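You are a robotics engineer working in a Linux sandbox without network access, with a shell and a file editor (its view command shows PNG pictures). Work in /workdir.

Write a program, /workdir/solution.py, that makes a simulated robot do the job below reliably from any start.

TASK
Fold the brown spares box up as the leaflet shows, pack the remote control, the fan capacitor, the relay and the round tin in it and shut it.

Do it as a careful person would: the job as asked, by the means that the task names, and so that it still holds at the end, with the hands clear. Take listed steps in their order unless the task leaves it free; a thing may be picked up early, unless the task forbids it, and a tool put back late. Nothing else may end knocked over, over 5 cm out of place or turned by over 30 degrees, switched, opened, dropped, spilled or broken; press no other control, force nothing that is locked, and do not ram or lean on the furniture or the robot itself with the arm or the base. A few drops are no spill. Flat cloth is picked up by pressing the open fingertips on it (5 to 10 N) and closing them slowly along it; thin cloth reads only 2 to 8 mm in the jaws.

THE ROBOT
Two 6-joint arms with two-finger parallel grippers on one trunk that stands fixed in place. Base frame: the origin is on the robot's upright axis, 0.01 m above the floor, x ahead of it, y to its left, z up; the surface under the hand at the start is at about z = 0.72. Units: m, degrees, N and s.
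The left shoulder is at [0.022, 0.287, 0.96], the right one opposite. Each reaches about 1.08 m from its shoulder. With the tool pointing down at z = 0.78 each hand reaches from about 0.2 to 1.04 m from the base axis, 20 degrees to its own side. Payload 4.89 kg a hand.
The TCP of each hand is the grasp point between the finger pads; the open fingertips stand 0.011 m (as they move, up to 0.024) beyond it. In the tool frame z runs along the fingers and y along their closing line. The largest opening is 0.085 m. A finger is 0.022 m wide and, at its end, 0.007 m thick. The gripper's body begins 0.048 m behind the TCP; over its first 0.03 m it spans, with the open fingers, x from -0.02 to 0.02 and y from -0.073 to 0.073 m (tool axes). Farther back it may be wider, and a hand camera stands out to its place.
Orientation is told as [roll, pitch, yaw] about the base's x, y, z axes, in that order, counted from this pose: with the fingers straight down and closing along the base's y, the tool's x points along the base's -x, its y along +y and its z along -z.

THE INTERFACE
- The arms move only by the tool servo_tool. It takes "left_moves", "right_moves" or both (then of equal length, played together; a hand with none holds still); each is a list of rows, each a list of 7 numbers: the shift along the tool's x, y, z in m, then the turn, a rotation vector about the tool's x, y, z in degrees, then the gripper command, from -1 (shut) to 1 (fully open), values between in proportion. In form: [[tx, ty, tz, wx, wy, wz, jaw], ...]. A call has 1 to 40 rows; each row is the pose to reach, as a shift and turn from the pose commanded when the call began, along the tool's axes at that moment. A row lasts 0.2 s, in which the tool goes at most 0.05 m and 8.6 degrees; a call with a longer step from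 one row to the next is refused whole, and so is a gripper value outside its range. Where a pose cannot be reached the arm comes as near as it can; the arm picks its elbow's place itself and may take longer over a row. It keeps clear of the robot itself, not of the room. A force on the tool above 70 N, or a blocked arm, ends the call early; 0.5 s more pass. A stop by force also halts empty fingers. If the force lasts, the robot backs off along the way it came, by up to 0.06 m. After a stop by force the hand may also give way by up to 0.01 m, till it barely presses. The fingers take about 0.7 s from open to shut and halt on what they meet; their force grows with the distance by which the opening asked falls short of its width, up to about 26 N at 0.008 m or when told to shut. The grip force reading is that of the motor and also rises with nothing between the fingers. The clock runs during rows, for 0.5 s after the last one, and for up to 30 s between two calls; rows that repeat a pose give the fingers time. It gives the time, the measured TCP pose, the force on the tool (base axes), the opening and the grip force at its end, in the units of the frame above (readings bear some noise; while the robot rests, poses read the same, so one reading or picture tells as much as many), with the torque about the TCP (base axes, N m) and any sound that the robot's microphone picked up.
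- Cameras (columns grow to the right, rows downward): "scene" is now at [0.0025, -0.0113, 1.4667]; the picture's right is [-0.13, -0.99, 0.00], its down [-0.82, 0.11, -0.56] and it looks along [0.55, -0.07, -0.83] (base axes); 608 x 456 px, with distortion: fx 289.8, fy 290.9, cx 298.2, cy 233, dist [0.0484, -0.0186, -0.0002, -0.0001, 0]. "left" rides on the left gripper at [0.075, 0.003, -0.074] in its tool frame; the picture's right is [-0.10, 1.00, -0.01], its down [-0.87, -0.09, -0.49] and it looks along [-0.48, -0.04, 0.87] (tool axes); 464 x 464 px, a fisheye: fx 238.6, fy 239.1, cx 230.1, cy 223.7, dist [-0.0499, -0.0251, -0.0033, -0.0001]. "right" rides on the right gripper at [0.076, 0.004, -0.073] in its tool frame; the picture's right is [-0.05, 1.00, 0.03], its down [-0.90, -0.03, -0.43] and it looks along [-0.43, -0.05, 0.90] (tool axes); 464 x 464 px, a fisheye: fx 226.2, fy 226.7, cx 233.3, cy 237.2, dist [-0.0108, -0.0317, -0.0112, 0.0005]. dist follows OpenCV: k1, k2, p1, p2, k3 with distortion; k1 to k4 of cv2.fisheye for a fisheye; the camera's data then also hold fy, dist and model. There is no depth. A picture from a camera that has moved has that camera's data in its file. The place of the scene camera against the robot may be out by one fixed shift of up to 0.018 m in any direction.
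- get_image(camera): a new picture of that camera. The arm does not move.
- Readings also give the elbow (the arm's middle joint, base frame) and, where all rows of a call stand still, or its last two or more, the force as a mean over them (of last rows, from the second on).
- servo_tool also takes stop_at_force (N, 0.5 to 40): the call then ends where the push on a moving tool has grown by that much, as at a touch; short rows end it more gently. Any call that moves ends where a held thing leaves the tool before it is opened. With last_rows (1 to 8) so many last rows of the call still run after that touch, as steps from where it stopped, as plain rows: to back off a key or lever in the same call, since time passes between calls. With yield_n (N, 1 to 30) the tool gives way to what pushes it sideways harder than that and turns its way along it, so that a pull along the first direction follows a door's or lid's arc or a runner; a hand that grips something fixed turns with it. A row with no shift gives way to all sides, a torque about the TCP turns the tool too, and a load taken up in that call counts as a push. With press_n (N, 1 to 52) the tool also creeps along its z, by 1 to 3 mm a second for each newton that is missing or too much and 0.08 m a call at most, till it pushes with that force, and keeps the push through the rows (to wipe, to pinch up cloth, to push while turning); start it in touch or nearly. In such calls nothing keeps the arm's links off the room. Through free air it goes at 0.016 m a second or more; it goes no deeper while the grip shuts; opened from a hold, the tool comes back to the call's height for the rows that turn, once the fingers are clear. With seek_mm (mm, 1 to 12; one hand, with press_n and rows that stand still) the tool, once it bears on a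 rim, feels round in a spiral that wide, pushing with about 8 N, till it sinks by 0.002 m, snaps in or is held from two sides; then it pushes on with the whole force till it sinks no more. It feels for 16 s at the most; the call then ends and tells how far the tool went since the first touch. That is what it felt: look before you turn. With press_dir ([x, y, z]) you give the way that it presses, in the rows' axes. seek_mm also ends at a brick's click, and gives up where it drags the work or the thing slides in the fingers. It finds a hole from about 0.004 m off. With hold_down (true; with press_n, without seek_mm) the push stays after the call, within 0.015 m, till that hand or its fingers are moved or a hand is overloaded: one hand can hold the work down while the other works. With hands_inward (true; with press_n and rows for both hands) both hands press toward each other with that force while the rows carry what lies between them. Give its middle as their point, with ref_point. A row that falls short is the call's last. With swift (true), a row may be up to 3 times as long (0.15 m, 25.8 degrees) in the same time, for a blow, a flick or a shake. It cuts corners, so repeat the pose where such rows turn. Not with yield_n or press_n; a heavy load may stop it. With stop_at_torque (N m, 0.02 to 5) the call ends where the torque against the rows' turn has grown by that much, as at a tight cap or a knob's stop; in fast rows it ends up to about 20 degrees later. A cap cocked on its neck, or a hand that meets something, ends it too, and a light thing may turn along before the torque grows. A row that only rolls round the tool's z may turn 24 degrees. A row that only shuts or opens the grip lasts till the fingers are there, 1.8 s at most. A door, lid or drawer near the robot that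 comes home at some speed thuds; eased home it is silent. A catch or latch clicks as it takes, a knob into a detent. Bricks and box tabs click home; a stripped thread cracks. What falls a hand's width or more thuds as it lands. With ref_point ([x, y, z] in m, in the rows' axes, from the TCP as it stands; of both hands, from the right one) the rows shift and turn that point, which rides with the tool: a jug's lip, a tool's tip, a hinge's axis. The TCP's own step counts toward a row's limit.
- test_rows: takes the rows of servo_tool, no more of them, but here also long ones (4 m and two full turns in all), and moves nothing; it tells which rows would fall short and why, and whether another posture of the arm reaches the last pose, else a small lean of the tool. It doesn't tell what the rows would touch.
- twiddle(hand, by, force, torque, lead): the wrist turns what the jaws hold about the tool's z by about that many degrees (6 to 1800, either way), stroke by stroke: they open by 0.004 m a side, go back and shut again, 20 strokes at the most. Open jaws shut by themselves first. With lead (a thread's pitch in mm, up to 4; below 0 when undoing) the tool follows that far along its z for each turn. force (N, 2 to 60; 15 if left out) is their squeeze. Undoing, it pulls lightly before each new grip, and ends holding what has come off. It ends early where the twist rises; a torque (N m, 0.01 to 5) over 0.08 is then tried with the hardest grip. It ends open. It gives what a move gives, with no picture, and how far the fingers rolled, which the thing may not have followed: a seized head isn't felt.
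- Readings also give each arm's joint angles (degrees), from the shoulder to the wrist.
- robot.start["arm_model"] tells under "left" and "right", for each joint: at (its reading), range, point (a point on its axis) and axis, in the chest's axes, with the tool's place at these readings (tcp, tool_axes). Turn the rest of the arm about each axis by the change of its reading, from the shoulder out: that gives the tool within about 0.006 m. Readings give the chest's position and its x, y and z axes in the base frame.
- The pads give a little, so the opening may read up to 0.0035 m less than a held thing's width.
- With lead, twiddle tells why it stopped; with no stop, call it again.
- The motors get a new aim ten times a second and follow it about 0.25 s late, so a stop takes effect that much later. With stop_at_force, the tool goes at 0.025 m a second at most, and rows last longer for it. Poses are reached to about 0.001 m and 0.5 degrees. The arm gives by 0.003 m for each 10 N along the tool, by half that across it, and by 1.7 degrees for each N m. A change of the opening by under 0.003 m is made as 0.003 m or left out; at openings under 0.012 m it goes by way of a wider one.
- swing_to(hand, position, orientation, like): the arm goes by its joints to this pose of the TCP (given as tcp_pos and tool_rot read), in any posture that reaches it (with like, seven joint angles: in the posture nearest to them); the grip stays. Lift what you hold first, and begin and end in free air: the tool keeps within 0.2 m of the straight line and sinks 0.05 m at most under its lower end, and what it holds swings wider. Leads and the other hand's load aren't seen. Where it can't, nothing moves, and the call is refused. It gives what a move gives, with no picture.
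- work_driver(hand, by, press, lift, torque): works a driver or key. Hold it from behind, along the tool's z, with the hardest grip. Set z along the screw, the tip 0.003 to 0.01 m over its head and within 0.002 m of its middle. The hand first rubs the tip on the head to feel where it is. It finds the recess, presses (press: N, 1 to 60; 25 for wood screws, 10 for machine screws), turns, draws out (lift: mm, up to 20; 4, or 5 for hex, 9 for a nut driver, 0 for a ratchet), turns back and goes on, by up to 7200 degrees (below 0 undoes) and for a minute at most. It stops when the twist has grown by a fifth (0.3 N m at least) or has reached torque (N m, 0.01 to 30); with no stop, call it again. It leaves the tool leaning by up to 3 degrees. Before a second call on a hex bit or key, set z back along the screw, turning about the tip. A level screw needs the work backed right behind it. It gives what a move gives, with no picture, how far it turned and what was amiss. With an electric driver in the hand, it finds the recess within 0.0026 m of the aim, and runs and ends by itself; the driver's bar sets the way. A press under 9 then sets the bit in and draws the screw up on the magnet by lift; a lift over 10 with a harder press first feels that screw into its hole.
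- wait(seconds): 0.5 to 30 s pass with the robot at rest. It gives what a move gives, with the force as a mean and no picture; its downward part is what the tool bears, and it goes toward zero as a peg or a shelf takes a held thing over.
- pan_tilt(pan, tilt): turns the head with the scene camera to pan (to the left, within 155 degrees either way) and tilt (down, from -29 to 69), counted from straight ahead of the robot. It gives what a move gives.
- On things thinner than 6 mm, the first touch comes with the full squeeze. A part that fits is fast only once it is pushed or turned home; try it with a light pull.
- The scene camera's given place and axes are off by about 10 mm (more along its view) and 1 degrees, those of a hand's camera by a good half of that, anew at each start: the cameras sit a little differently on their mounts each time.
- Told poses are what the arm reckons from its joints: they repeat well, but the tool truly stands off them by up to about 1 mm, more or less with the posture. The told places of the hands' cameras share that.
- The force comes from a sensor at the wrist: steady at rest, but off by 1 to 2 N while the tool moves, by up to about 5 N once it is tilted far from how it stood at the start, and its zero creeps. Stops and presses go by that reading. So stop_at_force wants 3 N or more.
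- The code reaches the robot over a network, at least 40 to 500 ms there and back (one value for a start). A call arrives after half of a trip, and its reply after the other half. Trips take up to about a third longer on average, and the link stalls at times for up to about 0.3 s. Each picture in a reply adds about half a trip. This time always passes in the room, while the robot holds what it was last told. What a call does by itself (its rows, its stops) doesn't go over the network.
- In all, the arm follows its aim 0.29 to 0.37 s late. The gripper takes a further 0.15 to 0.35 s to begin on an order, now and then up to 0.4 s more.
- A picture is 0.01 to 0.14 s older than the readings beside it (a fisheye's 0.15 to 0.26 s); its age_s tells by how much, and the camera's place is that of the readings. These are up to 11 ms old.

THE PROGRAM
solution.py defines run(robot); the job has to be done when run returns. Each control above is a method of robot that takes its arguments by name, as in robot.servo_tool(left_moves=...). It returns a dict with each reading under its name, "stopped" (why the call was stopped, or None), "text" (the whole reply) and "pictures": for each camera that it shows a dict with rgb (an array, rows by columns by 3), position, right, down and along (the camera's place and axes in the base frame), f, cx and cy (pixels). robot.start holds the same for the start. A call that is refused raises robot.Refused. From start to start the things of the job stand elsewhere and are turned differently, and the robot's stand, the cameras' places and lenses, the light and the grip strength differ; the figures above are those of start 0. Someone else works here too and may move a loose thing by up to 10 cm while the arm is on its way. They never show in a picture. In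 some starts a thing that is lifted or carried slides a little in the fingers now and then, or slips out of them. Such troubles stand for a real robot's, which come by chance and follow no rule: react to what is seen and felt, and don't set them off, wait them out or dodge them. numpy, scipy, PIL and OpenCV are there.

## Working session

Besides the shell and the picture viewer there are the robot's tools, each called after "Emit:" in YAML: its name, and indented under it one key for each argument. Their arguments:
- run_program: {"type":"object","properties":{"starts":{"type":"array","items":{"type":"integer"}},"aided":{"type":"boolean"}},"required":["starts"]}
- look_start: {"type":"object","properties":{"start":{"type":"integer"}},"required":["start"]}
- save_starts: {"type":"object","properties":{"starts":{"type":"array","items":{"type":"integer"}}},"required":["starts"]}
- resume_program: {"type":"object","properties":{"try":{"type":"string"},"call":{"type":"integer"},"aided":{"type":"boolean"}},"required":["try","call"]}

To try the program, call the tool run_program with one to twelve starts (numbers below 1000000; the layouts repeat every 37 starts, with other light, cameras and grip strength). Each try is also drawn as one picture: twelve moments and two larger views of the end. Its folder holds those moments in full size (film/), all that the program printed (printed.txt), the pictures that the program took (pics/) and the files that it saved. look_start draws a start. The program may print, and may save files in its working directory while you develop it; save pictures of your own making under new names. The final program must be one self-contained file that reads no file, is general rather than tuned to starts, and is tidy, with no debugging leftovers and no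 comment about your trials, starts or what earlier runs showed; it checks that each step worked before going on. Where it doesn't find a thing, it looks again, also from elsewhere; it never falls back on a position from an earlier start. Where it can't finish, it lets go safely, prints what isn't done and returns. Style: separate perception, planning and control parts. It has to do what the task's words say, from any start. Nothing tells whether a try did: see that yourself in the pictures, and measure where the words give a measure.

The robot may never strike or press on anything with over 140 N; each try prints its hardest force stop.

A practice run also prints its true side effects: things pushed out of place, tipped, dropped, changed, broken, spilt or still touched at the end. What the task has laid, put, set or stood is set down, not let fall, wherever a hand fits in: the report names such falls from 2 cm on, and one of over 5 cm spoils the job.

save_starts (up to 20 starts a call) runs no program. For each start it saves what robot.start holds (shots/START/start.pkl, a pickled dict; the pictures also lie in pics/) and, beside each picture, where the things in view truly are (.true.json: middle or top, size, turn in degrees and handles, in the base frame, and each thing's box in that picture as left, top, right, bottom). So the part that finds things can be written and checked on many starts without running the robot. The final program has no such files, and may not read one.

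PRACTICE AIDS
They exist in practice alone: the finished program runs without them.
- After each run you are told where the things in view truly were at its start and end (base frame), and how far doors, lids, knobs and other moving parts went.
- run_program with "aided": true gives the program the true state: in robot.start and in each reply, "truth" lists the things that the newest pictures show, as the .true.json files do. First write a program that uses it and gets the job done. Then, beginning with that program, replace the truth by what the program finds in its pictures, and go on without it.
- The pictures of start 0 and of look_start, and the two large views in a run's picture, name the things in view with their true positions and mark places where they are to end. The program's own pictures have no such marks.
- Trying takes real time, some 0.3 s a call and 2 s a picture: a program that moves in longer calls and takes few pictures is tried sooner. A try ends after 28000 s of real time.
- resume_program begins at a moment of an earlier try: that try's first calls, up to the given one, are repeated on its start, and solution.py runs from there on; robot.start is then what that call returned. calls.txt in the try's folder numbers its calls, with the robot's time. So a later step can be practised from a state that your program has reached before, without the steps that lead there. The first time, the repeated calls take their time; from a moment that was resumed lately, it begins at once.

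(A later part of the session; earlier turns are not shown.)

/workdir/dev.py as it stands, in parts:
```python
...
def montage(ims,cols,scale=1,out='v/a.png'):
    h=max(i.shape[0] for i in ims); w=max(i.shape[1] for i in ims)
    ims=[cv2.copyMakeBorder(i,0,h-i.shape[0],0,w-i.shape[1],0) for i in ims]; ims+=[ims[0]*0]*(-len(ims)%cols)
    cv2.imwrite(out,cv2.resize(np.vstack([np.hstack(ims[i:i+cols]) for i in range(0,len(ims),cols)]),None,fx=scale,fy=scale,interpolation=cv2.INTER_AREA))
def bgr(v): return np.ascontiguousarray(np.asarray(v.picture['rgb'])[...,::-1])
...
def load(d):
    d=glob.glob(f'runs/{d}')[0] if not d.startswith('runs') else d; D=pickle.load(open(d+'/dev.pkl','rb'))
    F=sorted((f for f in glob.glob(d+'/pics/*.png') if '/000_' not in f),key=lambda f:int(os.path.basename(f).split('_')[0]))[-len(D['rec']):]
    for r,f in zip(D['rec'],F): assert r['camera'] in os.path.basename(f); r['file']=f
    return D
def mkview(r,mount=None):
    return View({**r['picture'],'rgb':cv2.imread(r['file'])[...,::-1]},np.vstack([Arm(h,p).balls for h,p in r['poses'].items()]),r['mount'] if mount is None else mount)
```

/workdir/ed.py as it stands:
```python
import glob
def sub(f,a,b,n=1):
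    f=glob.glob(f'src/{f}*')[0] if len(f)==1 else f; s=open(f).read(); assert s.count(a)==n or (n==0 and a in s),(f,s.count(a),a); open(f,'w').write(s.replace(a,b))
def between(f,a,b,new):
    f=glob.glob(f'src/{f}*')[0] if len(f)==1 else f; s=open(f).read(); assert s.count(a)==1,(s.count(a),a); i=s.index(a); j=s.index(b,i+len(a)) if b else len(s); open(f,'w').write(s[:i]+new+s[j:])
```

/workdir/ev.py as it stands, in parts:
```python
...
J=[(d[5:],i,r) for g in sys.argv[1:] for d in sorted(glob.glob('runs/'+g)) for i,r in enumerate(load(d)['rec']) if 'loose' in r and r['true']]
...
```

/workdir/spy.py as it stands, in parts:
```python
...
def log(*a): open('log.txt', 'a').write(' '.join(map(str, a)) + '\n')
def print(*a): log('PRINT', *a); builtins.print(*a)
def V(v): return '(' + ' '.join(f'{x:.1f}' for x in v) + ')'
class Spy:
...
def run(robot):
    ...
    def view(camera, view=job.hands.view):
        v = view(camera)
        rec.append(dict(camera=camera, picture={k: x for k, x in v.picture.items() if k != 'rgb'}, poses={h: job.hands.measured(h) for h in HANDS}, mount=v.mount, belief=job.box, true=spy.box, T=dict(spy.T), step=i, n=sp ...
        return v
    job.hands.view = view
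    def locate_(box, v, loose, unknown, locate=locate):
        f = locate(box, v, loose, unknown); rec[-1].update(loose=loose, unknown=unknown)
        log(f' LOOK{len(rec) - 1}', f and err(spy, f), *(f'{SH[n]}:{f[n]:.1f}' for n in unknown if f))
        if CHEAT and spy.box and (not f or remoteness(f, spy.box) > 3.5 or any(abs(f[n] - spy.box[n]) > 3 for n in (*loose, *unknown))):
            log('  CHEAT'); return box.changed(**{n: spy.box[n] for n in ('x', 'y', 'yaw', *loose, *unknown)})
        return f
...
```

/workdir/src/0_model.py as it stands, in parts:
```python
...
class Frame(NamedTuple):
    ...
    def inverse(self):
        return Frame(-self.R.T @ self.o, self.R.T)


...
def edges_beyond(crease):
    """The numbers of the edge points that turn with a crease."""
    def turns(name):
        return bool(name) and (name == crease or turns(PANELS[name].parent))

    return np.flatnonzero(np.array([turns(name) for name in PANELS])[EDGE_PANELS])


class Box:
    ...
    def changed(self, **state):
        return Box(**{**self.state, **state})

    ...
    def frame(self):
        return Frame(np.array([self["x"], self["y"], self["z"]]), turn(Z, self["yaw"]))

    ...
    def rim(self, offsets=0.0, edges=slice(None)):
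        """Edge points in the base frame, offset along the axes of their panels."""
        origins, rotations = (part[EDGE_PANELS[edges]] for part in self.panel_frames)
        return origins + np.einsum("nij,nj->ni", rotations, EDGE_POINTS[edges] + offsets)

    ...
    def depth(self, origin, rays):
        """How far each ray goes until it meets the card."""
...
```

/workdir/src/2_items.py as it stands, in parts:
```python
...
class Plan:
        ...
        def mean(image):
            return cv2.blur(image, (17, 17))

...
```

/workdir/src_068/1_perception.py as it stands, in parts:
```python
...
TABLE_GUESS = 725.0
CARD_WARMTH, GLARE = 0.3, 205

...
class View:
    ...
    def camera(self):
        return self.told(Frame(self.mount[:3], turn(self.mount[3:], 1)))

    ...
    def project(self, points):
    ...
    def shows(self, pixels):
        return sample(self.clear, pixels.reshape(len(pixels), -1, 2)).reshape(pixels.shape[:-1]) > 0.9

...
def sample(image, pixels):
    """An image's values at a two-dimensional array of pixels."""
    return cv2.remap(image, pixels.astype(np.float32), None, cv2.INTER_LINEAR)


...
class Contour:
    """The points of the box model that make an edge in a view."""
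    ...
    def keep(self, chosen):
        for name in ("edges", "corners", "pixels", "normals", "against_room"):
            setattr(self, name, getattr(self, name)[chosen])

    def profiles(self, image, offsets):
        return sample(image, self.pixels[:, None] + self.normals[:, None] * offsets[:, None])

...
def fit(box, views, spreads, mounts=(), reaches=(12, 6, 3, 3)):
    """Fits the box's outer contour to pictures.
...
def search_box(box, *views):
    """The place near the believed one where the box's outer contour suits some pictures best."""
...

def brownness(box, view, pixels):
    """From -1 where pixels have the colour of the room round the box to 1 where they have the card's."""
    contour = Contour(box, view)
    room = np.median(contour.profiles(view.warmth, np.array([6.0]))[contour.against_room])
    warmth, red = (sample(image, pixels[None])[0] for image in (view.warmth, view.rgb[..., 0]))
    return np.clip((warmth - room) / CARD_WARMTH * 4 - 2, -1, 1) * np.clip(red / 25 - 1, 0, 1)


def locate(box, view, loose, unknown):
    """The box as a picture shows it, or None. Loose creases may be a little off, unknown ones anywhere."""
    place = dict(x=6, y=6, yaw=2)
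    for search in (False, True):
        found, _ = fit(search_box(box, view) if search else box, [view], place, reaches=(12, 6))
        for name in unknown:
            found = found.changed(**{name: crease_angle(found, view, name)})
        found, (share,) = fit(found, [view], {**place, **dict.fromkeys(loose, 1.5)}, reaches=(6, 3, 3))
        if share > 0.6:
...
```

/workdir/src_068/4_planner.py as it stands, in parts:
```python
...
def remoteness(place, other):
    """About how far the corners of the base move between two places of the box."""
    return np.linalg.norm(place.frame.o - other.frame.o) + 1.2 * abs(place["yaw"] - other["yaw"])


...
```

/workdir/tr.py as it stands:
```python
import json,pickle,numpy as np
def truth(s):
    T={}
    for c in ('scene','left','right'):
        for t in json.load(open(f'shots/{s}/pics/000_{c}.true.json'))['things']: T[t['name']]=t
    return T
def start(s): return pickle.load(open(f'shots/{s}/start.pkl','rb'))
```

Emit:
resume_program:
  try: "068_start500002"
  call: 388
  aided: true

```text
start 500002: the program ran to its end; ended at 1271 s after 135 calls; force stops 0; side effects: none; picture: runs/070_start500002/film.png
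truly, at the start (base frame, m): brown spares box middle [0.67, 0.173, 0.736], turned -44.0 degrees; remote control middle [0.512, -0.183, 0.749], turned -14.0 degrees; brown spares box inside top [0.671, 0.174, 0.738], turned -44.0 degrees; fan capacitor middle [0.445, -0.089, 0.748], turned 167.0 degrees; relay middle [0.428, -0.156, 0.75], turned 106.0 degrees; round tin middle [0.406, -0.219, 0.748], turned 72.0 degrees; brown spares box front wall middle [0.601, 0.103, 0.736], turned to -0.0 degrees (shut 90.0, open 0.0); brown spares box right side middle [0.758, 0.087, 0.736], turned to 0.0 degrees (shut 90.0, open 0.0); brown spares box back wall middle [0.739, 0.243, 0.736], turned to -0.0 degrees (shut 90.0, open 0.0); brown spares box wall top middle [0.58, 0.081, 0.736], turned to -0.0 degrees (shut 90.0, open 0.0); brown spares box right front ear middle [0.69, 0.017, 0.736], turned to -0.0 degrees (shut 90.0, open 0.0); brown spares box right back ear middle [0.826, 0.156, 0.736], turned to 0.0 degrees (shut 90.0, open 0.0); brown spares box inner wall middle [0.56, 0.06, 0.736], turned to -0.0 degrees (shut 90.0, open 0.0); brown spares box left side middle [0.582, 0.259, 0.736], turned to -0.0 degrees (shut 90.0, open 0.0); brown spares box left front ear middle [0.514, 0.189, 0.736], turned to -0.0 degrees (shut 90.0, open 0.0); brown spares box left back ear middle [0.651, 0.329, 0.736], turned to 0.0 degrees (shut 90.0, open 0.0)
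truly, at the end (base frame, m): brown spares box middle [0.7, 0.166, 0.736], turned 0.0 degrees; remote control middle [0.701, 0.204, 0.747], turned 90.0 degrees; brown spares box inside top [0.7, 0.168, 0.738], turned 0.0 degrees; fan capacitor middle [0.702, 0.138, 0.747], turned -180.0 degrees; relay middle [0.636, 0.143, 0.749], turned 91.0 degrees; round tin middle [0.762, 0.143, 0.747], turned 83.0 degrees; blue picking tray middle [0.48, -0.162, 0.741], turned -13.0 degrees; brown spares box right back ear middle [0.767, 0.235, 0.763], turned to 89.5 degrees (shut 90.0, open 0.0); brown spares box back wall middle [0.7, 0.239, 0.763], turned to 87.6 degrees (shut 90.0, open 0.0); brown spares box left side middle [0.603, 0.166, 0.763], turned to 89.3 degrees (shut 90.0, open 0.0); brown spares box left lid wing middle [0.607, 0.17, 0.769], turned to 89.2 degrees (shut 90.0, open 0.0); brown spares box right lid wing middle [0.79, 0.17, 0.769], turned to 93.6 degrees (shut 90.0, open 0.0); brown spares box right side middle [0.796, 0.167, 0.763], turned to 89.3 degrees (shut 90.0, open 0.0); blue shirt middle [1.209, 0.387, 0.783], its own corners (two of the hem, then the upper outer ends) [[1.154, 0.311, 0.742], [1.202, 0.408, 0.741], [1.254, 0.242, 0.751], [1.119, 0.374, 0.74]], the middle of its top edge [1.306, 0.449, 0.744], 12% lying open; brown spares box lid middle [0.7, 0.174, 0.789], turned to 92.3 degrees (shut 90.0, open 0.0); brown spares box wall top middle [0.7, 0.098, 0.79], turned to 85.4 degrees (shut 90.0, open 0.0)
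truly, parts that move: brown spares box front wall turns from 90 (shut) to 0 (open) degrees: -0 at the start, -0 to 93.1 on the way, 89.5 at the end; brown spares box right side turns from 90 (shut) to 0 (open) degrees: 0 at the start, 0 to 144.1 on the way, 89.3 at the end; brown spares box back wall turns from 90 (shut) to 0 (open) degrees: -0 at the start, -1.5 to 90.5 on the way, 87.6 at the end; brown spares box wall top turns from 90 (shut) to 0 (open) degrees: -0 at the start, -0 to 89.6 on the way, 85.4 at the end; brown spares box right front ear turns from 90 (shut) to 0 (open) degrees: -0 at the start, -22.1 to 145.4 on the way, 89.6 at the end; brown spares box right back ear turns from 90 (shut) to 0 (open) degrees: 0 at the start, -22.1 to 158.1 on the way, 89.5 at the end; brown spares box inner wall turns from 90 (shut) to 0 (open) degrees: -0 at the start, -0 to 121.3 on the way, 93.8 at the end; brown spares box left side turns from 90 (shut) to 0 (open) degrees: -0 at the start, -0 to 145.5 on the way, 89.3 at the end
pack the fan capacitor: the item slipped out of the fingers
```

```bash
cd /workdir && grep -E "STEP|END|PRINT|ITEMS|CONFIRM|!!|control\(|capacitor\(|relay\(|tin\(" runs/070_start500002/log.txt | cut -c1-150 | head -14; for s in 138 500050 12; do echo == $s; ./L 068_start$s 5 5 | grep -E "LOOK|PRINT|FW=|END" | cut -c1-150; done
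```

```text
STEP 14 pack the fan capacitor call=388 t=971/0
 CONFIRM0 fan capacitor:(0.2 -1.7 0.8 -0.8 -0.5 -0.5)
  400 R(4.1 -23.2 39.4)w39.6 stop_at_force=4.0 capacitor(-0.3 -29.6 12.2)-175/0 !! stopped in row 11 (right hand): the held thing left the tool; the c
PRINT pack the fan capacitor: the item slipped out of the fingers
 ITEMS5 fan capacitor:None relay:(-0.8 0.6 0.2 0.2 0.6 0.8) round tin:(-0.6 -0.1 0.7 -72.0 0.2 0.2) rel=1.47 tin=1.39
 ITEMS9 fan capacitor:(1.3 -1.2 2.3 -0.7 -2.6 -2.1) relay:None round tin:None con=1.58 cap=1.13
 CONFIRM10 fan capacitor:(0.6 -2.1 2.2 0.3 -2.1 -1.7)
  448 R(-1.2 -24.8 84.0)w50.4 capacitor(-1.3 -30.6 82.2)-175/0 
  449 R(3.4 -23.3 83.8)w50.4 capacitor(2.7 -29.6 82.2)-180/0 
  450 R(3.0 -23.5 14.5)w50.4 stop_at_force=4.0 capacitor(2.7 -29.6 12.2)-180/0 !! stopped in row 20 (right hand): the force on the tool changed by as 
 END True err(-0.1 -0.3 0.4 0.1) WT=90/85 IW=90/94 LW=93/90
STEP 15 pack the relay call=456 t=1114/153
 CONFIRM12 relay:(-1.7 -1.0 0.3 -0.2 0.1 0.4)
  464 R(-266.7 -329.0 14.4)w31.5 relay(-271.3 -330.7 15.2)106/0 
== 138
 LOOK16 err(-0.7 -0.1 -0.0 0.3) LS=87/82 RFE=88/85
  144 R(69.2 -64.4 16.3)w3.2F(-1.4 0.2 3.1) RS=78 RFE=84 FW=42 moved(5.2 -11.5 -4.9) tilt43 
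  146 R(68.3 -72.8 19.1)w2.8 RS=81 RFE=80 FW=20 moved(3.0 24.0 -2.5) 
 LOOK17 err(-2.4 -0.0 -0.0 -0.4) LS=86/82 RFE=88/80 FW=48/19 FW:48.1
 LOOK18 err(-3.6 1.6 -0.0 -1.4) LS=86/82 RS=79/81 RFE=88/80 FW=32/19 FW:31.8
 LOOK19 err(-4.7 5.3 -0.0 -0.5) LS=86/82 RS=79/81 LFE=85/82 RFE=88/80 FW=-11/19 FW:-10.5
PRINT fold up the front wall: the fold isn't seen to have stayed
 LOOK20 err(-1.1 -0.4 -0.0 0.4) LFE=85/82 RFE=88/80 FW=27/19
  176 R(0.4 -157.2 34.1) FW=30 WT=3 IW=2 
  177 R(-0.7 -116.8 68.1)F(-2.1 -2.9 0.1) RFE=83 FW=61 WT=4 IW=4 
  178 R(-0.5 -81.1 31.3)F(-1.8 -5.3 2.8) LS=81 LFE=89 RFE=89 FW=89 WT=-1 IW=1 
  180 R(-0.3 -181.9 31.3) LFE=83 FW=48 
 LOOK21 err(-1.7 -0.0 -0.0 0.3) LS=84/81 RFE=88/85 FW=78/48 FW:78.2
 LOOK22 err(-0.5 -0.2 -0.0 0.7) RFE=88/85 FW=60/48 FW:59.8
 LOOK23 err(-0.7 -1.0 -0.0 0.5) RFE=88/85 FW=59/48 FW:58.6
 END True err(-0.7 -1.0 -0.0 0.5) RFE=88/85 FW=59/48
== 500050
 LOOK15 err(-0.2 0.4 -0.3 0.3) RFE=96/85
  142 R(70.4 -61.4 18.6)w3.2F(0.6 1.2 3.4) RS=75 RFE=90 FW=42 WT=2 moved(7.3 -8.1 -7.2) tilt43 
  144 R(69.4 -74.3 20.1)w3.2F(1.2 -0.9 4.0) RS=80 RFE=77 FW=19 moved(15.4 39.2 -11.5) 
 LOOK16 err(-1.4 0.2 -0.3 -0.0) RFE=96/77 FW=50/19 FW:50.3
 LOOK17 None
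 LOOK18 err(-0.9 0.5 -0.3 0.1) RFE=96/77 FW=-14/19 FW:-13.5
PRINT fold up the front wall: the fold isn't seen to have stayed
 LOOK19 err(-0.0 0.2 -0.3 0.3) RFE=96/77
  174 R(0.7 -155.7 33.7) FW=30 IW=2 
  175 R(0.2 -116.4 67.7) RFE=82 FW=62 WT=4 IW=4 moved(1.5 0.5 -0.3) 
  176 R(-0.5 -80.1 31.3)F(-0.8 -4.5 1.8) LS=82 LFE=90 RFE=90 FW=90 WT=-1 IW=1 
  178 R(0.2 -182.0 31.2) LFE=84 FW=50 
 LOOK20 None
 LOOK21 err(-0.5 0.3 -0.3 0.2) RFE=96/90 FW:49.1
 END True err(-0.5 0.3 -0.3 0.2) RFE=96/90
== 12
 LOOK17 err(0.6 0.4 -0.6 0.2) 
  171 R(70.8 -66.1 14.2)w2.9 RS=75 RFE=80 FW=42 moved(5.8 -8.3 -7.1) tilt43 
  173 R(69.5 -76.3 18.7)w2.9 RS=80 RFE=74 FW=20 moved(8.0 29.1 -4.9) 
 LOOK18 err(-0.9 0.4 -0.6 -0.1) RFE=85/74 FW=49/19 FW:49.0
 LOOK19 err(-1.1 0.4 -0.6 -0.3) RFE=85/74 FW=42/19 FW:41.7
 LOOK20 err(-0.9 3.2 -0.6 -0.3) RFE=85/74 FW=48/19 FW:48.1
 LOOK21 err(-0.2 -0.0 -0.6 -0.3) RFE=85/74 FW=46/19
  203 R(-1.1 -156.4 34.6) FW=30 WT=3 IW=2 moved(0.8 1.6 -0.2) 
  204 R(-0.8 -117.0 67.9) RFE=82 FW=61 WT=4 IW=4 
  205 R(-1.1 -80.7 32.3)F(0.6 -2.6 1.5) LFE=90 RFE=90 FW=90 WT=-0 IW=1 
  207 R(-1.3 -183.1 31.1) LFE=85 FW=49 
 LOOK22 None
 LOOK23 err(-0.4 4.4 -0.6 0.2) FW=79/49 FW:79.5
 LOOK24 err(0.3 1.2 -0.6 0.3) FW=58/49 FW:58.4
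PRINT fold up the front wall: the fold isn't seen to have stayed
 LOOK25 err(-0.3 0.5 -0.6 -0.0) FW=53/49
  239 R(-1.1 -115.2 67.8) FW=64 
  240 Fl(0.1 -0.2 29.8) R(-0.7 -79.5 31.4) LFE=92 RFE=92 FW=91 
  242 R(-0.8 -182.0 30.4) LFE=85 FW=51 
 LOOK26 None
 LOOK27 err(-0.2 0.5 -0.6 0.1)  FW:51.2
 END True err(-0.2 0.5 -0.6 0.1) 
```

```bash
cd /workdir && cat show.py ev.py; python3 show.py 068_start138:17,18,19,21 068_start12:18,19,20,23 068_start500050:16,17,18,20
```

```text
"""show.py RUN:idx[,idx] ... : overlay of the true box"""
from dev import *
ims=[]
for a in sys.argv[1:]:
    d,I=a.split(':'); D=load(d)
    for i in map(int,I.split(',')):
        r=D['rec'][i]; im=draw(r['true'] or r['belief'],mkview(r)) if not os.environ.get('RAW') else cv2.resize(cv2.imread(r['file']),None,fx=2,fy=2); cv2.putText(im,f'{d}:{i}',(5,25),0,.9,(0,255,255),2); ims.append(im)
montage(ims,min(len(ims),3 if len(ims)<7 else 4),.7 if len(ims)<4 else .55 if len(ims)<7 else .45)
"""ev.py RUNGLOB... : re-run locate on recorded looks"""
from dev import *
from multiprocessing import Pool
def one(a):
    d,i,r=a; v=mkview(r); f=locate(r['belief'],v,r['loose'],r['unknown']); t=r['true']
    if not f: return d,i,None,{},[SH[n] for n in r['unknown']]
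    return d,i,np.r_[t.frame.inverse()(f.frame.o)[:2],f['yaw']-t['yaw']],{SH[n]:(f[n],t[n]) for n in (*r['loose'],*r['unknown']) if not (n=='back_wall' and t[n]<5)},[SH[n] for n in r['unknown']]
J=[(d[5:],i,r) for g in sys.argv[1:] for d in sorted(glob.glob('runs/'+g)) for i,r in enumerate(load(d)['rec']) if 'loose' in r and r['true']]
if os.environ.get('ONLY'): J=[j for j in J if any(SH[n] in os.environ['ONLY'].split(',') for n in j[2]['unknown'])]
with Pool(2) as p: Rr=p.map(one,J,4)
E={}; tol=float(os.environ.get('TOL',4))
for d,i,e,a,u in Rr:
    bad=[f"{k}{'*'*(k in u)}={x:.0f}/{y:.0f}" for k,(x,y) in a.items() if abs(x-y)>tol]
    if e is None or abs(e*(1,1,2.5)).max()>2.5 or bad: print(d,i,u,e if e is None else V(e),*bad)
    for k in u:
        if k in a: E.setdefault(k+str(int(round(a[k][1]/30)*30)),[]).append(a[k][0]-a[k][1])
P=np.array([r[2] for r in Rr if r[2] is not None]); print(len(Rr),'mean',P.mean(0).round(2).tolist(),'sd',P.std(0).round(2).tolist())
print(' '.join(f'{k}:{np.median(x):.1f}±{np.median(abs(x-np.median(x)))*1.5:.1f}({len(x)})' for k,x in sorted(E.items())))
```

View /workdir/v/a.png

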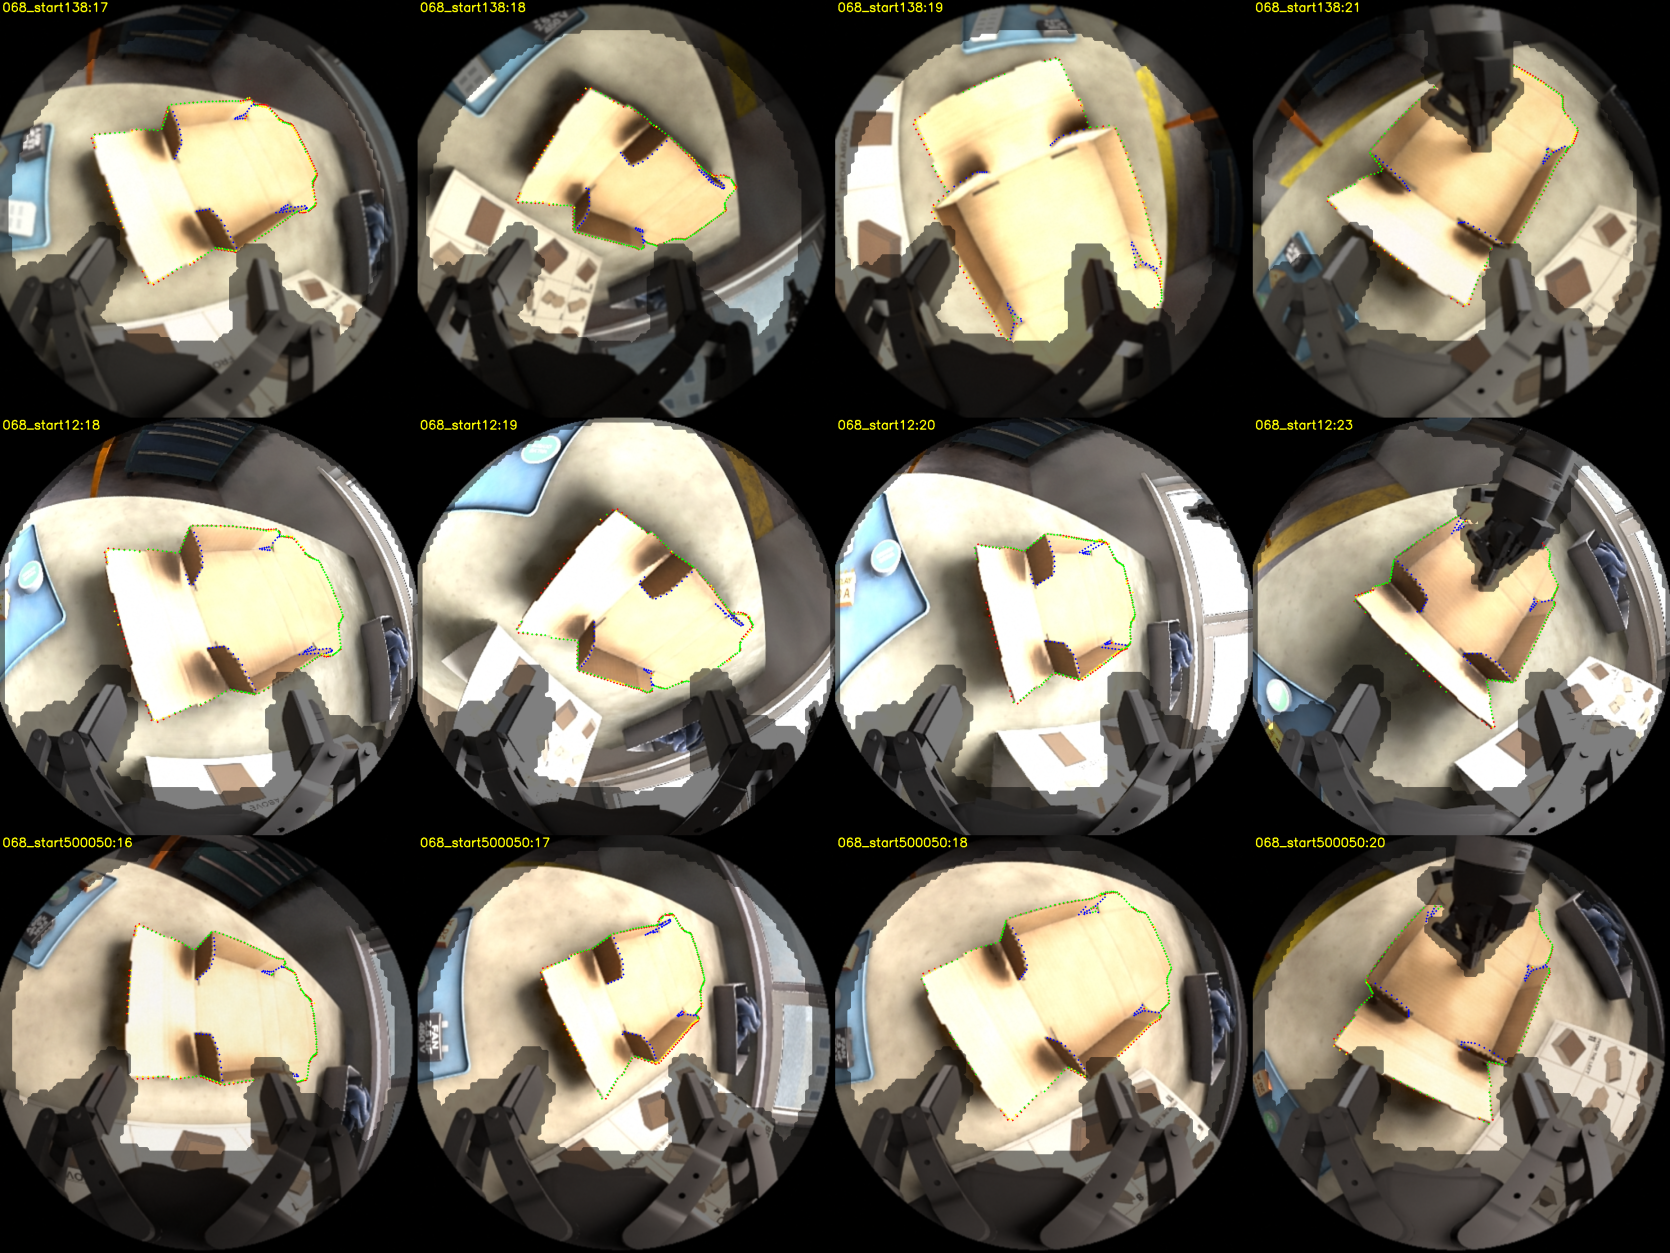

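```bash
cd /workdir && python3 - <<'EOF'
from ed import *
sub('spy.py','rec[-1].update(loose=loose, unknown=unknown)','rec[-1].update(loose=loose, unknown=unknown, belief=box)')
sub('ev.py',"if os.environ.get('ONLY')","""for a,b in zip(J,J[1:]):
    if a[0]==b[0]<'071' and a[2]['unknown']==b[2]['unknown']: b[2]['belief']=b[2]['belief'].changed(**{n:a[2]['belief'][n] for n in a[2]['unknown']})
if os.environ.get('U'): J=[j for j in J if j[2]['unknown']]
if os.environ.get('ONLY')""")
EOF
time U=1 TOL=14 python3 ev.py '068*' '062_start12*' '061_start[578]' > a.out; grep -E "\*=|None" a.out | cut -c1-110; tail -2 a.out
```

```text
068_start12 18 ['FW'] (-0.9 0.4 -0.1) FW*=49/19
068_start12 19 ['FW'] (-1.1 0.4 -0.3) FW*=42/19
068_start12 20 ['FW'] (-0.9 3.2 -0.3) FW*=48/19
068_start12 22 ['FW'] None
068_start12 23 ['FW'] (-0.4 4.4 0.2) FW*=79/49
068_start12 26 ['FW'] None
068_start12 40 ['FL'] (-0.3 1.5 -0.0) FL*=2/63
068_start138 17 ['FW'] (-2.4 -0.0 -0.4) FW*=48/19
068_start138 19 ['FW'] (-4.7 5.3 -0.5) FW*=-11/19
068_start138 21 ['FW'] (-1.7 -0.0 0.3) FW*=78/48
068_start500050 16 ['FW'] (-1.4 0.2 -0.0) RFE=96/77 FW*=50/19
068_start500050 17 ['FW'] None
068_start500050 18 ['FW'] (-0.9 0.5 0.1) RFE=96/77 FW*=-14/19
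068_start500050 20 ['FW'] None
068_start500052 29 ['FL'] (-0.8 0.0 0.1) FL*=-6/63
068_start500062 27 ['FW'] (0.8 -0.2 0.4) FW*=80/50
068_start500072 29 ['FL'] (0.5 -0.1 0.1) FL*=-12/63
062_start123 18 ['FW'] (-0.1 1.9 1.4) FW*=-15/19
062_start123 22 ['FW'] (-0.6 2.7 -0.1) FW*=75/90
062_start125 22 ['FW'] (1.4 1.6 -0.2) FW*=75/90
062_start128 18 ['FW'] (0.4 3.4 -0.1) FW*=83/49
062_start128 19 ['FW'] None
061_start5 29 ['FL'] (-0.0 1.3 -0.2) FL*=-3/63
061_start7 26 ['LBE'] (-0.2 -0.0 0.1) LBE*=32/90
061_start8 31 ['FL'] (-0.8 0.7 -0.1) FL*=-5/63
321 mean [0.09, 0.42, 0.03] sd [1.1, 1.06, 0.29]
BW30:-0.1±0.5(7) FL60:-1.1±1.7(22) FW30:-0.7±2.3(24) FW60:0.4±1.5(24) FW90:-8.2±1.6(20) LBE90:0.3±1.1(19) LFE90:0.2±1.0(25) LID90:-2.8±1.2(13) LS90:0.3±0.3(18) LW60:0.4±1.6(18) LW90:0.0±1.4(21) RBE90:0.8±0.8(18) RFE90:0.6±1.3(20) RS90:0.2±0.3(18) RW60:0.0±0.9(18) RW90:-0.3±0.5(19)
real	1m57.323s
user	3m50.138s
sys	0m0.347s
```

```bash
cd /workdir && python3 show.py 068_start12:40 068_start500052:29 068_start500072:29 061_start5:29 061_start8:31 061_start7:26 062_start123:18,22 062_start125:22 062_start128:18,19 068_start500062:27
```

```text
(no output)
```

View /workdir/v/a.png

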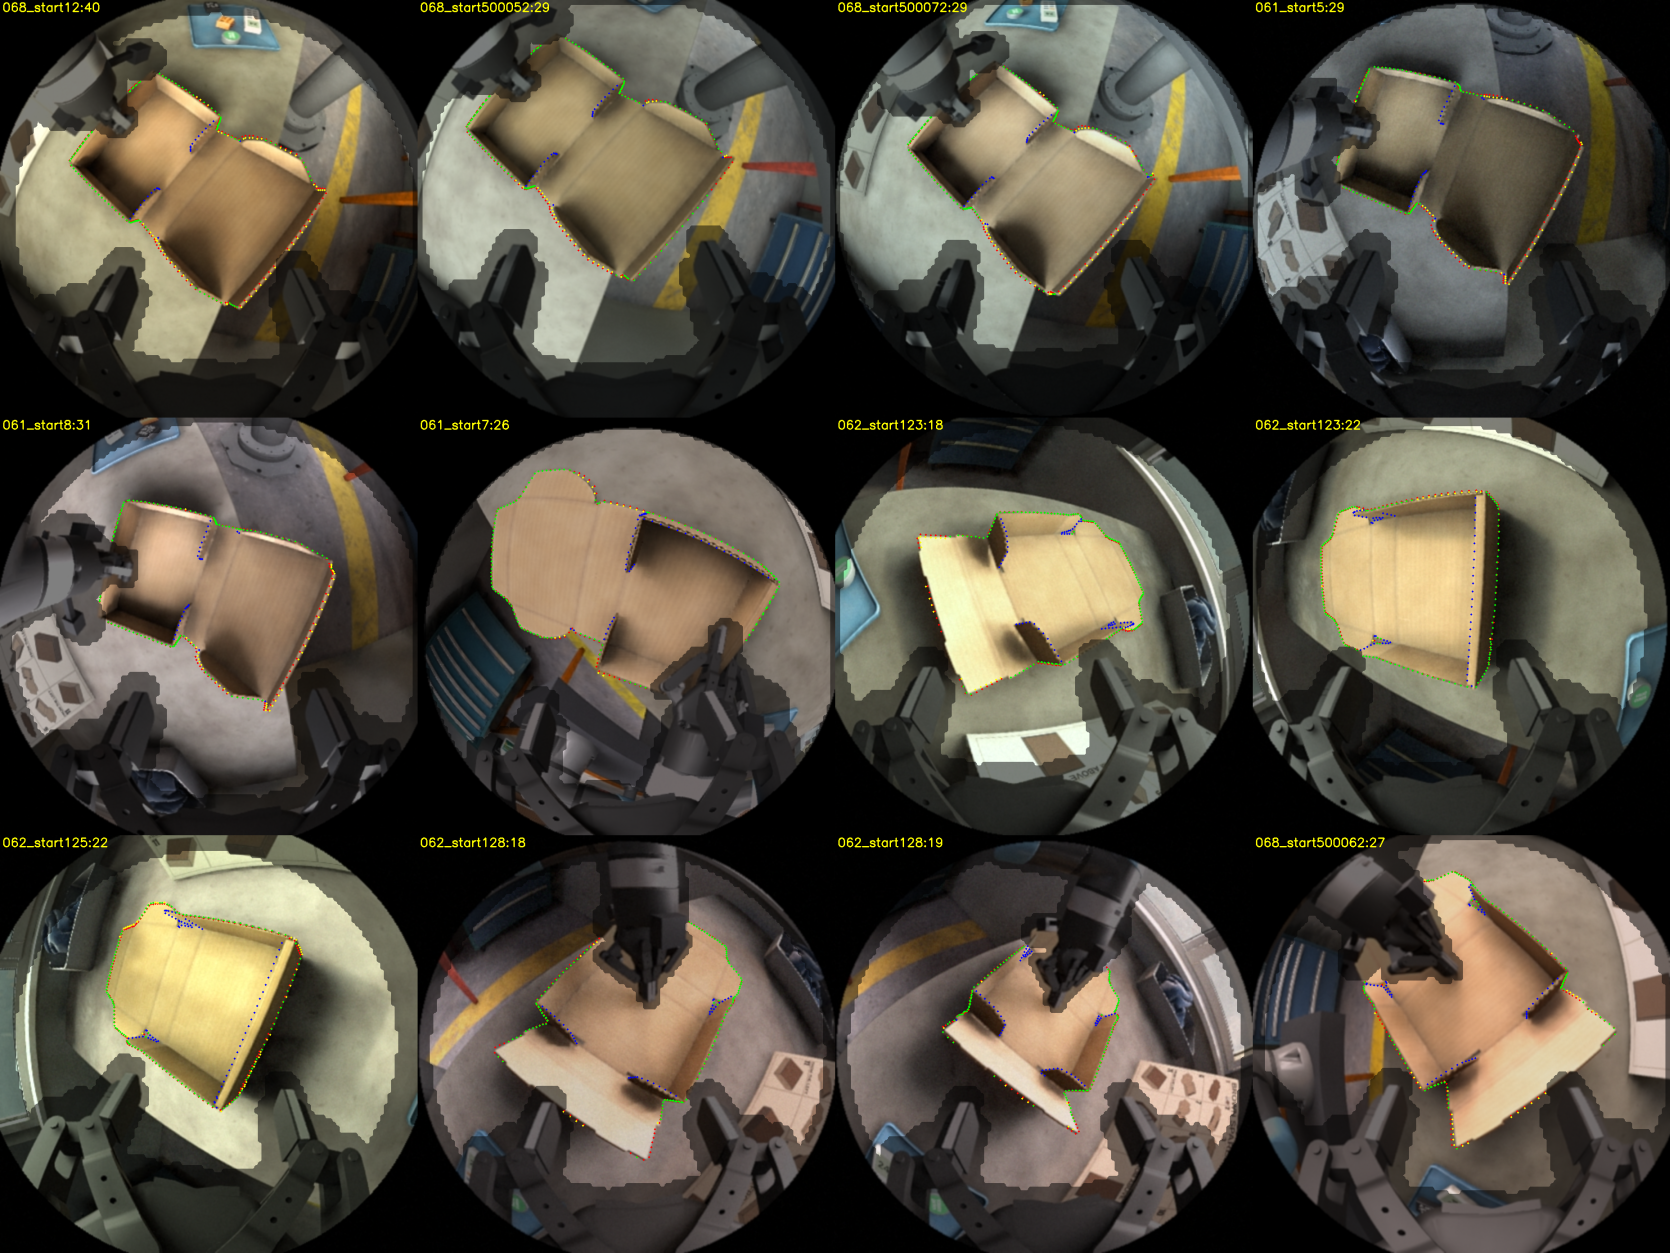

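```bash
cd /workdir && python3 - <<'EOF'
from ed import *
sub('ev.py',"and a[2]['unknown']==b[2]['unknown']:","and a[2]['unknown']==b[2]['unknown'] and b[2]['n']-a[2]['n']<6:")
between('1','def brownness','def locate','''def brownness(box, view, pixels):
    """From -1 where pixels have the colour of the room round the box to 1 where they have the card's.

    Pixels that are very dark, far gaudier than card or pale with sheen tell nothing.
    """
    contour = Contour(box, view)
    contour.keep(contour.against_room)
    room = np.median(contour.profiles(view.warmth, np.array([6.0])))
    usual_blue = np.median(contour.profiles(view.rgb[..., 2], np.array([-6.0, 6.0])), 0).max()
    warmth, (red, _, blue) = (sample(image, pixels[None])[0].T for image in (view.warmth, view.rgb))
    tint = (warmth - room) / CARD_WARMTH
    sheen = (blue > 1.15 * usual_blue) | (red > 245)
    return np.clip(4 * tint - 2, sheen - 1.0, 1) * np.clip(red / 25 - 1, 0, 1) * (tint < GAUDY)


''')
sub('1','CARD_WARMTH, GLARE = 0.3, 205','CARD_WARMTH, GAUDY, GLARE = 0.3, 2.4, 205')
EOF
time U=1 TOL=14 python3 ev.py '068*' '062_start12*' '061_start[578]' > b.out; grep -E "\*=|None" b.out | cut -c1-110; tail -2 b.out
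```

```text
068_start12 19 ['FW'] (-1.1 0.5 -0.2) FW*=37/19
068_start138 17 ['FW'] None
068_start500050 16 ['FW'] (-0.8 0.5 0.2) RFE=96/77 FW*=-6/19
068_start500050 17 ['FW'] (-1.6 0.5 -0.0) RFE=96/77 FW*=-15/19
068_start500050 18 ['FW'] (-0.6 0.5 0.2) RFE=96/77 FW*=-7/19
062_start123 18 ['FW'] (-0.1 1.9 1.4) FW*=-15/19
062_start124 45 ['LID'] (-0.1 -1.9 0.0) LID*=36/92
321 mean [0.12, 0.35, 0.03] sd [1.04, 0.97, 0.28]
BW30:-0.1±0.5(7) FL60:-0.9±0.7(22) FW30:-1.2±1.9(24) FW60:-0.3±0.6(28) FW90:-0.4±0.7(20) LBE90:0.3±0.9(19) LFE90:-0.0±1.1(25) LID90:-3.1±1.6(13) LS90:0.3±0.3(18) LW60:0.3±1.6(18) LW90:0.7±1.1(21) RBE90:0.8±0.8(18) RFE90:0.6±1.3(20) RS90:0.2±0.3(18) RW60:-0.1±1.0(18) RW90:0.8±0.5(19)
real	1m56.546s
user	3m49.062s
sys	0m0.258s
```

```bash
cd /workdir && cat > t27.py <<'EOF'
from dev import *
import dev
ims=[]
for a in sys.argv[1:]:
    d,i=a.split(':'); r=load(d)['rec'][int(i)]; view=mkview(r); name=r['unknown'][0]; box=r['belief'].changed(**{name:r['true'][name]+1})
    box,_=fit(box,[view],dict(x=6,y=6,yaw=2),reaches=(12,6)); t=r['true']
    if remoteness(box,t)>8: print('first fit off by',remoteness(box,t)); box,_=fit(search_box(box,view),[view],dict(x=6,y=6,yaw=2),reaches=(12,6))
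    angles, edges = np.arange(-15.0, box[name] + 30, 3), edges_beyond(name)
    boxes = [box.changed(**{name: angle}) for angle in angles]
    sweep = np.array([folded.rim(edges=edges) for folded in boxes])
    travel = np.linalg.norm(sweep[-1] - sweep[0], axis=1)
    outermost = np.argsort(-travel)[:np.sum(travel > 0.55 * travel.max())]
    outermost = outermost[::1 + len(outermost) // 25]
    pixels = view.project(sweep[:, outermost]).reshape(-1, 2)
    pixels = pixels[view.shows(pixels)]
    rays, brown = view.rays(pixels), brownness(box, view, pixels)
    shades = np.log(view.rgb.mean(2) + 15); S=[]
    for folded in boxes:
        contour = Contour(folded, view); contour.keep(np.isin(contour.edges, edges[outermost]))
        covered = 2*brown @ np.isfinite(folded.depth(view.camera.o, rays)); e=0
        if len(contour.pixels):
            slopes = abs(np.diff(contour.profiles(shades, np.arange(-1.5, 5, 3)))); e=4 * np.clip((slopes[:, 0] - slopes[:, 1]) / 0.15, 0, 1).sum()
        S.append(f'{folded[name]:.0f}:{covered:.0f}+{e:.0f}')
    print(a,V(np.r_[t.frame.inverse()(box.frame.o)[:2],box['yaw']-t['yaw']]),*S)
    im=cv2.resize(bgr(view),None,fx=2,fy=2)
    for p,b in zip(pixels,brown): cv2.circle(im,tuple(np.int32(p*2+.5)),2,(0,0,255) if b<-.3 else (0,200,0) if b>.3 else (255,0,0),-1)
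    ims.append(im[60:760,60:860])
montage(ims,3,.65)
EOF
python3 t27.py 068_start500050:16 068_start500050:17 068_start500050:18 062_start123:18 068_start12:19 062_start124:45
```

```text
first fit off by 52.247569678333576
068_start500050:16 (-0.9 1.2 0.2) -15:62+11 -12:83+12 -9:102+12 -6:95+16 -3:70+18 0:43+17 3:16+15 6:-2+13 9:-23+14 12:-37+13 15:-49+14 18:-66+43 21:-84+37 24:-90+9 27:-104+4 30:-98+1 33:-100+0 36:-90+2 39:-76+6 42:-58+13 45:-47+20 48:-32+11
068_start500050:17 (-1.7 1.1 0.2) -15:14+9 -12:7+9 -9:-2+8 -6:-9+7 -3:-18+7 0:-22+10 3:-31+8 6:-36+5 9:-36+6 12:-39+6 15:-29+6 18:-23+33 21:-15+26 24:-16+5 27:-14+1 30:-14+1 33:-10+4 36:-4+6 39:2+9 42:1+5 45:-2+8 48:-6+4
068_start500050:18 (-1.1 0.7 0.2) -15:-10+12 -12:-9+16 -9:-4+23 -6:-4+25 -3:-8+12 0:-12+7 3:-16+7 6:-20+6 9:-20+8 12:-20+14 15:-24+26 18:-37+35 21:-32+31 24:-26+2 27:-28+1 30:-34+3 33:-40+3 36:-44+2 39:-42+2 42:-38+1 45:-38+1 48:-36+1
first fit off by 19.649112587930507
062_start123:18 (-0.4 2.4 0.5) -15:129+2 -12:130+1 -9:126+1 -6:127+4 -3:137+3 0:149+4 3:160+8 6:170+22 9:170+23 12:175+23 15:170+31 18:163+54 21:159+23 24:137+14 27:100+7 30:73+1 33:54+8 36:34+15 39:16+14 42:-0+12 45:-7+16 48:-14+7
068_start12:19 (-1.4 0.5 0.1) -15:-111+4 -12:-117+5 -9:-94+3 -6:-80+2 -3:-67+6 0:-53+4 3:-45+4 6:-40+7 9:-33+6 12:-25+10 15:-13+7 18:-5+19 21:-1+35 24:24+16 27:32+21 30:39+20 33:43+17 36:49+17 39:47+5 42:42+3 45:31+7 48:14+14
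062_start124:45 (-0.1 -1.1 0.2) -15:668+8 -12:659+13 -9:642+24 -6:626+28 -3:640+28 0:673+11 3:688+19 6:705+17 9:728+25 12:729+13 15:739+16 18:745+25 21:770+17 24:791+16 27:835+10 30:859+12 33:859+4 36:871+16 39:860+8 42:844+1 45:813+10 48:790+7 51:777+1 54:764+5 57:754+3 60:754+0 63:759+1 66:759+19 69:770+8 72:782+5 75:802+1 78:820+2 81:842+3 84:862+1 87:886+7 90:886+4 93:886+1 96:886+0 99:886+4 102:886+0 105:886+0 108:886+0 111:886+0 114:886+0 117:886+0 120:886+0
```

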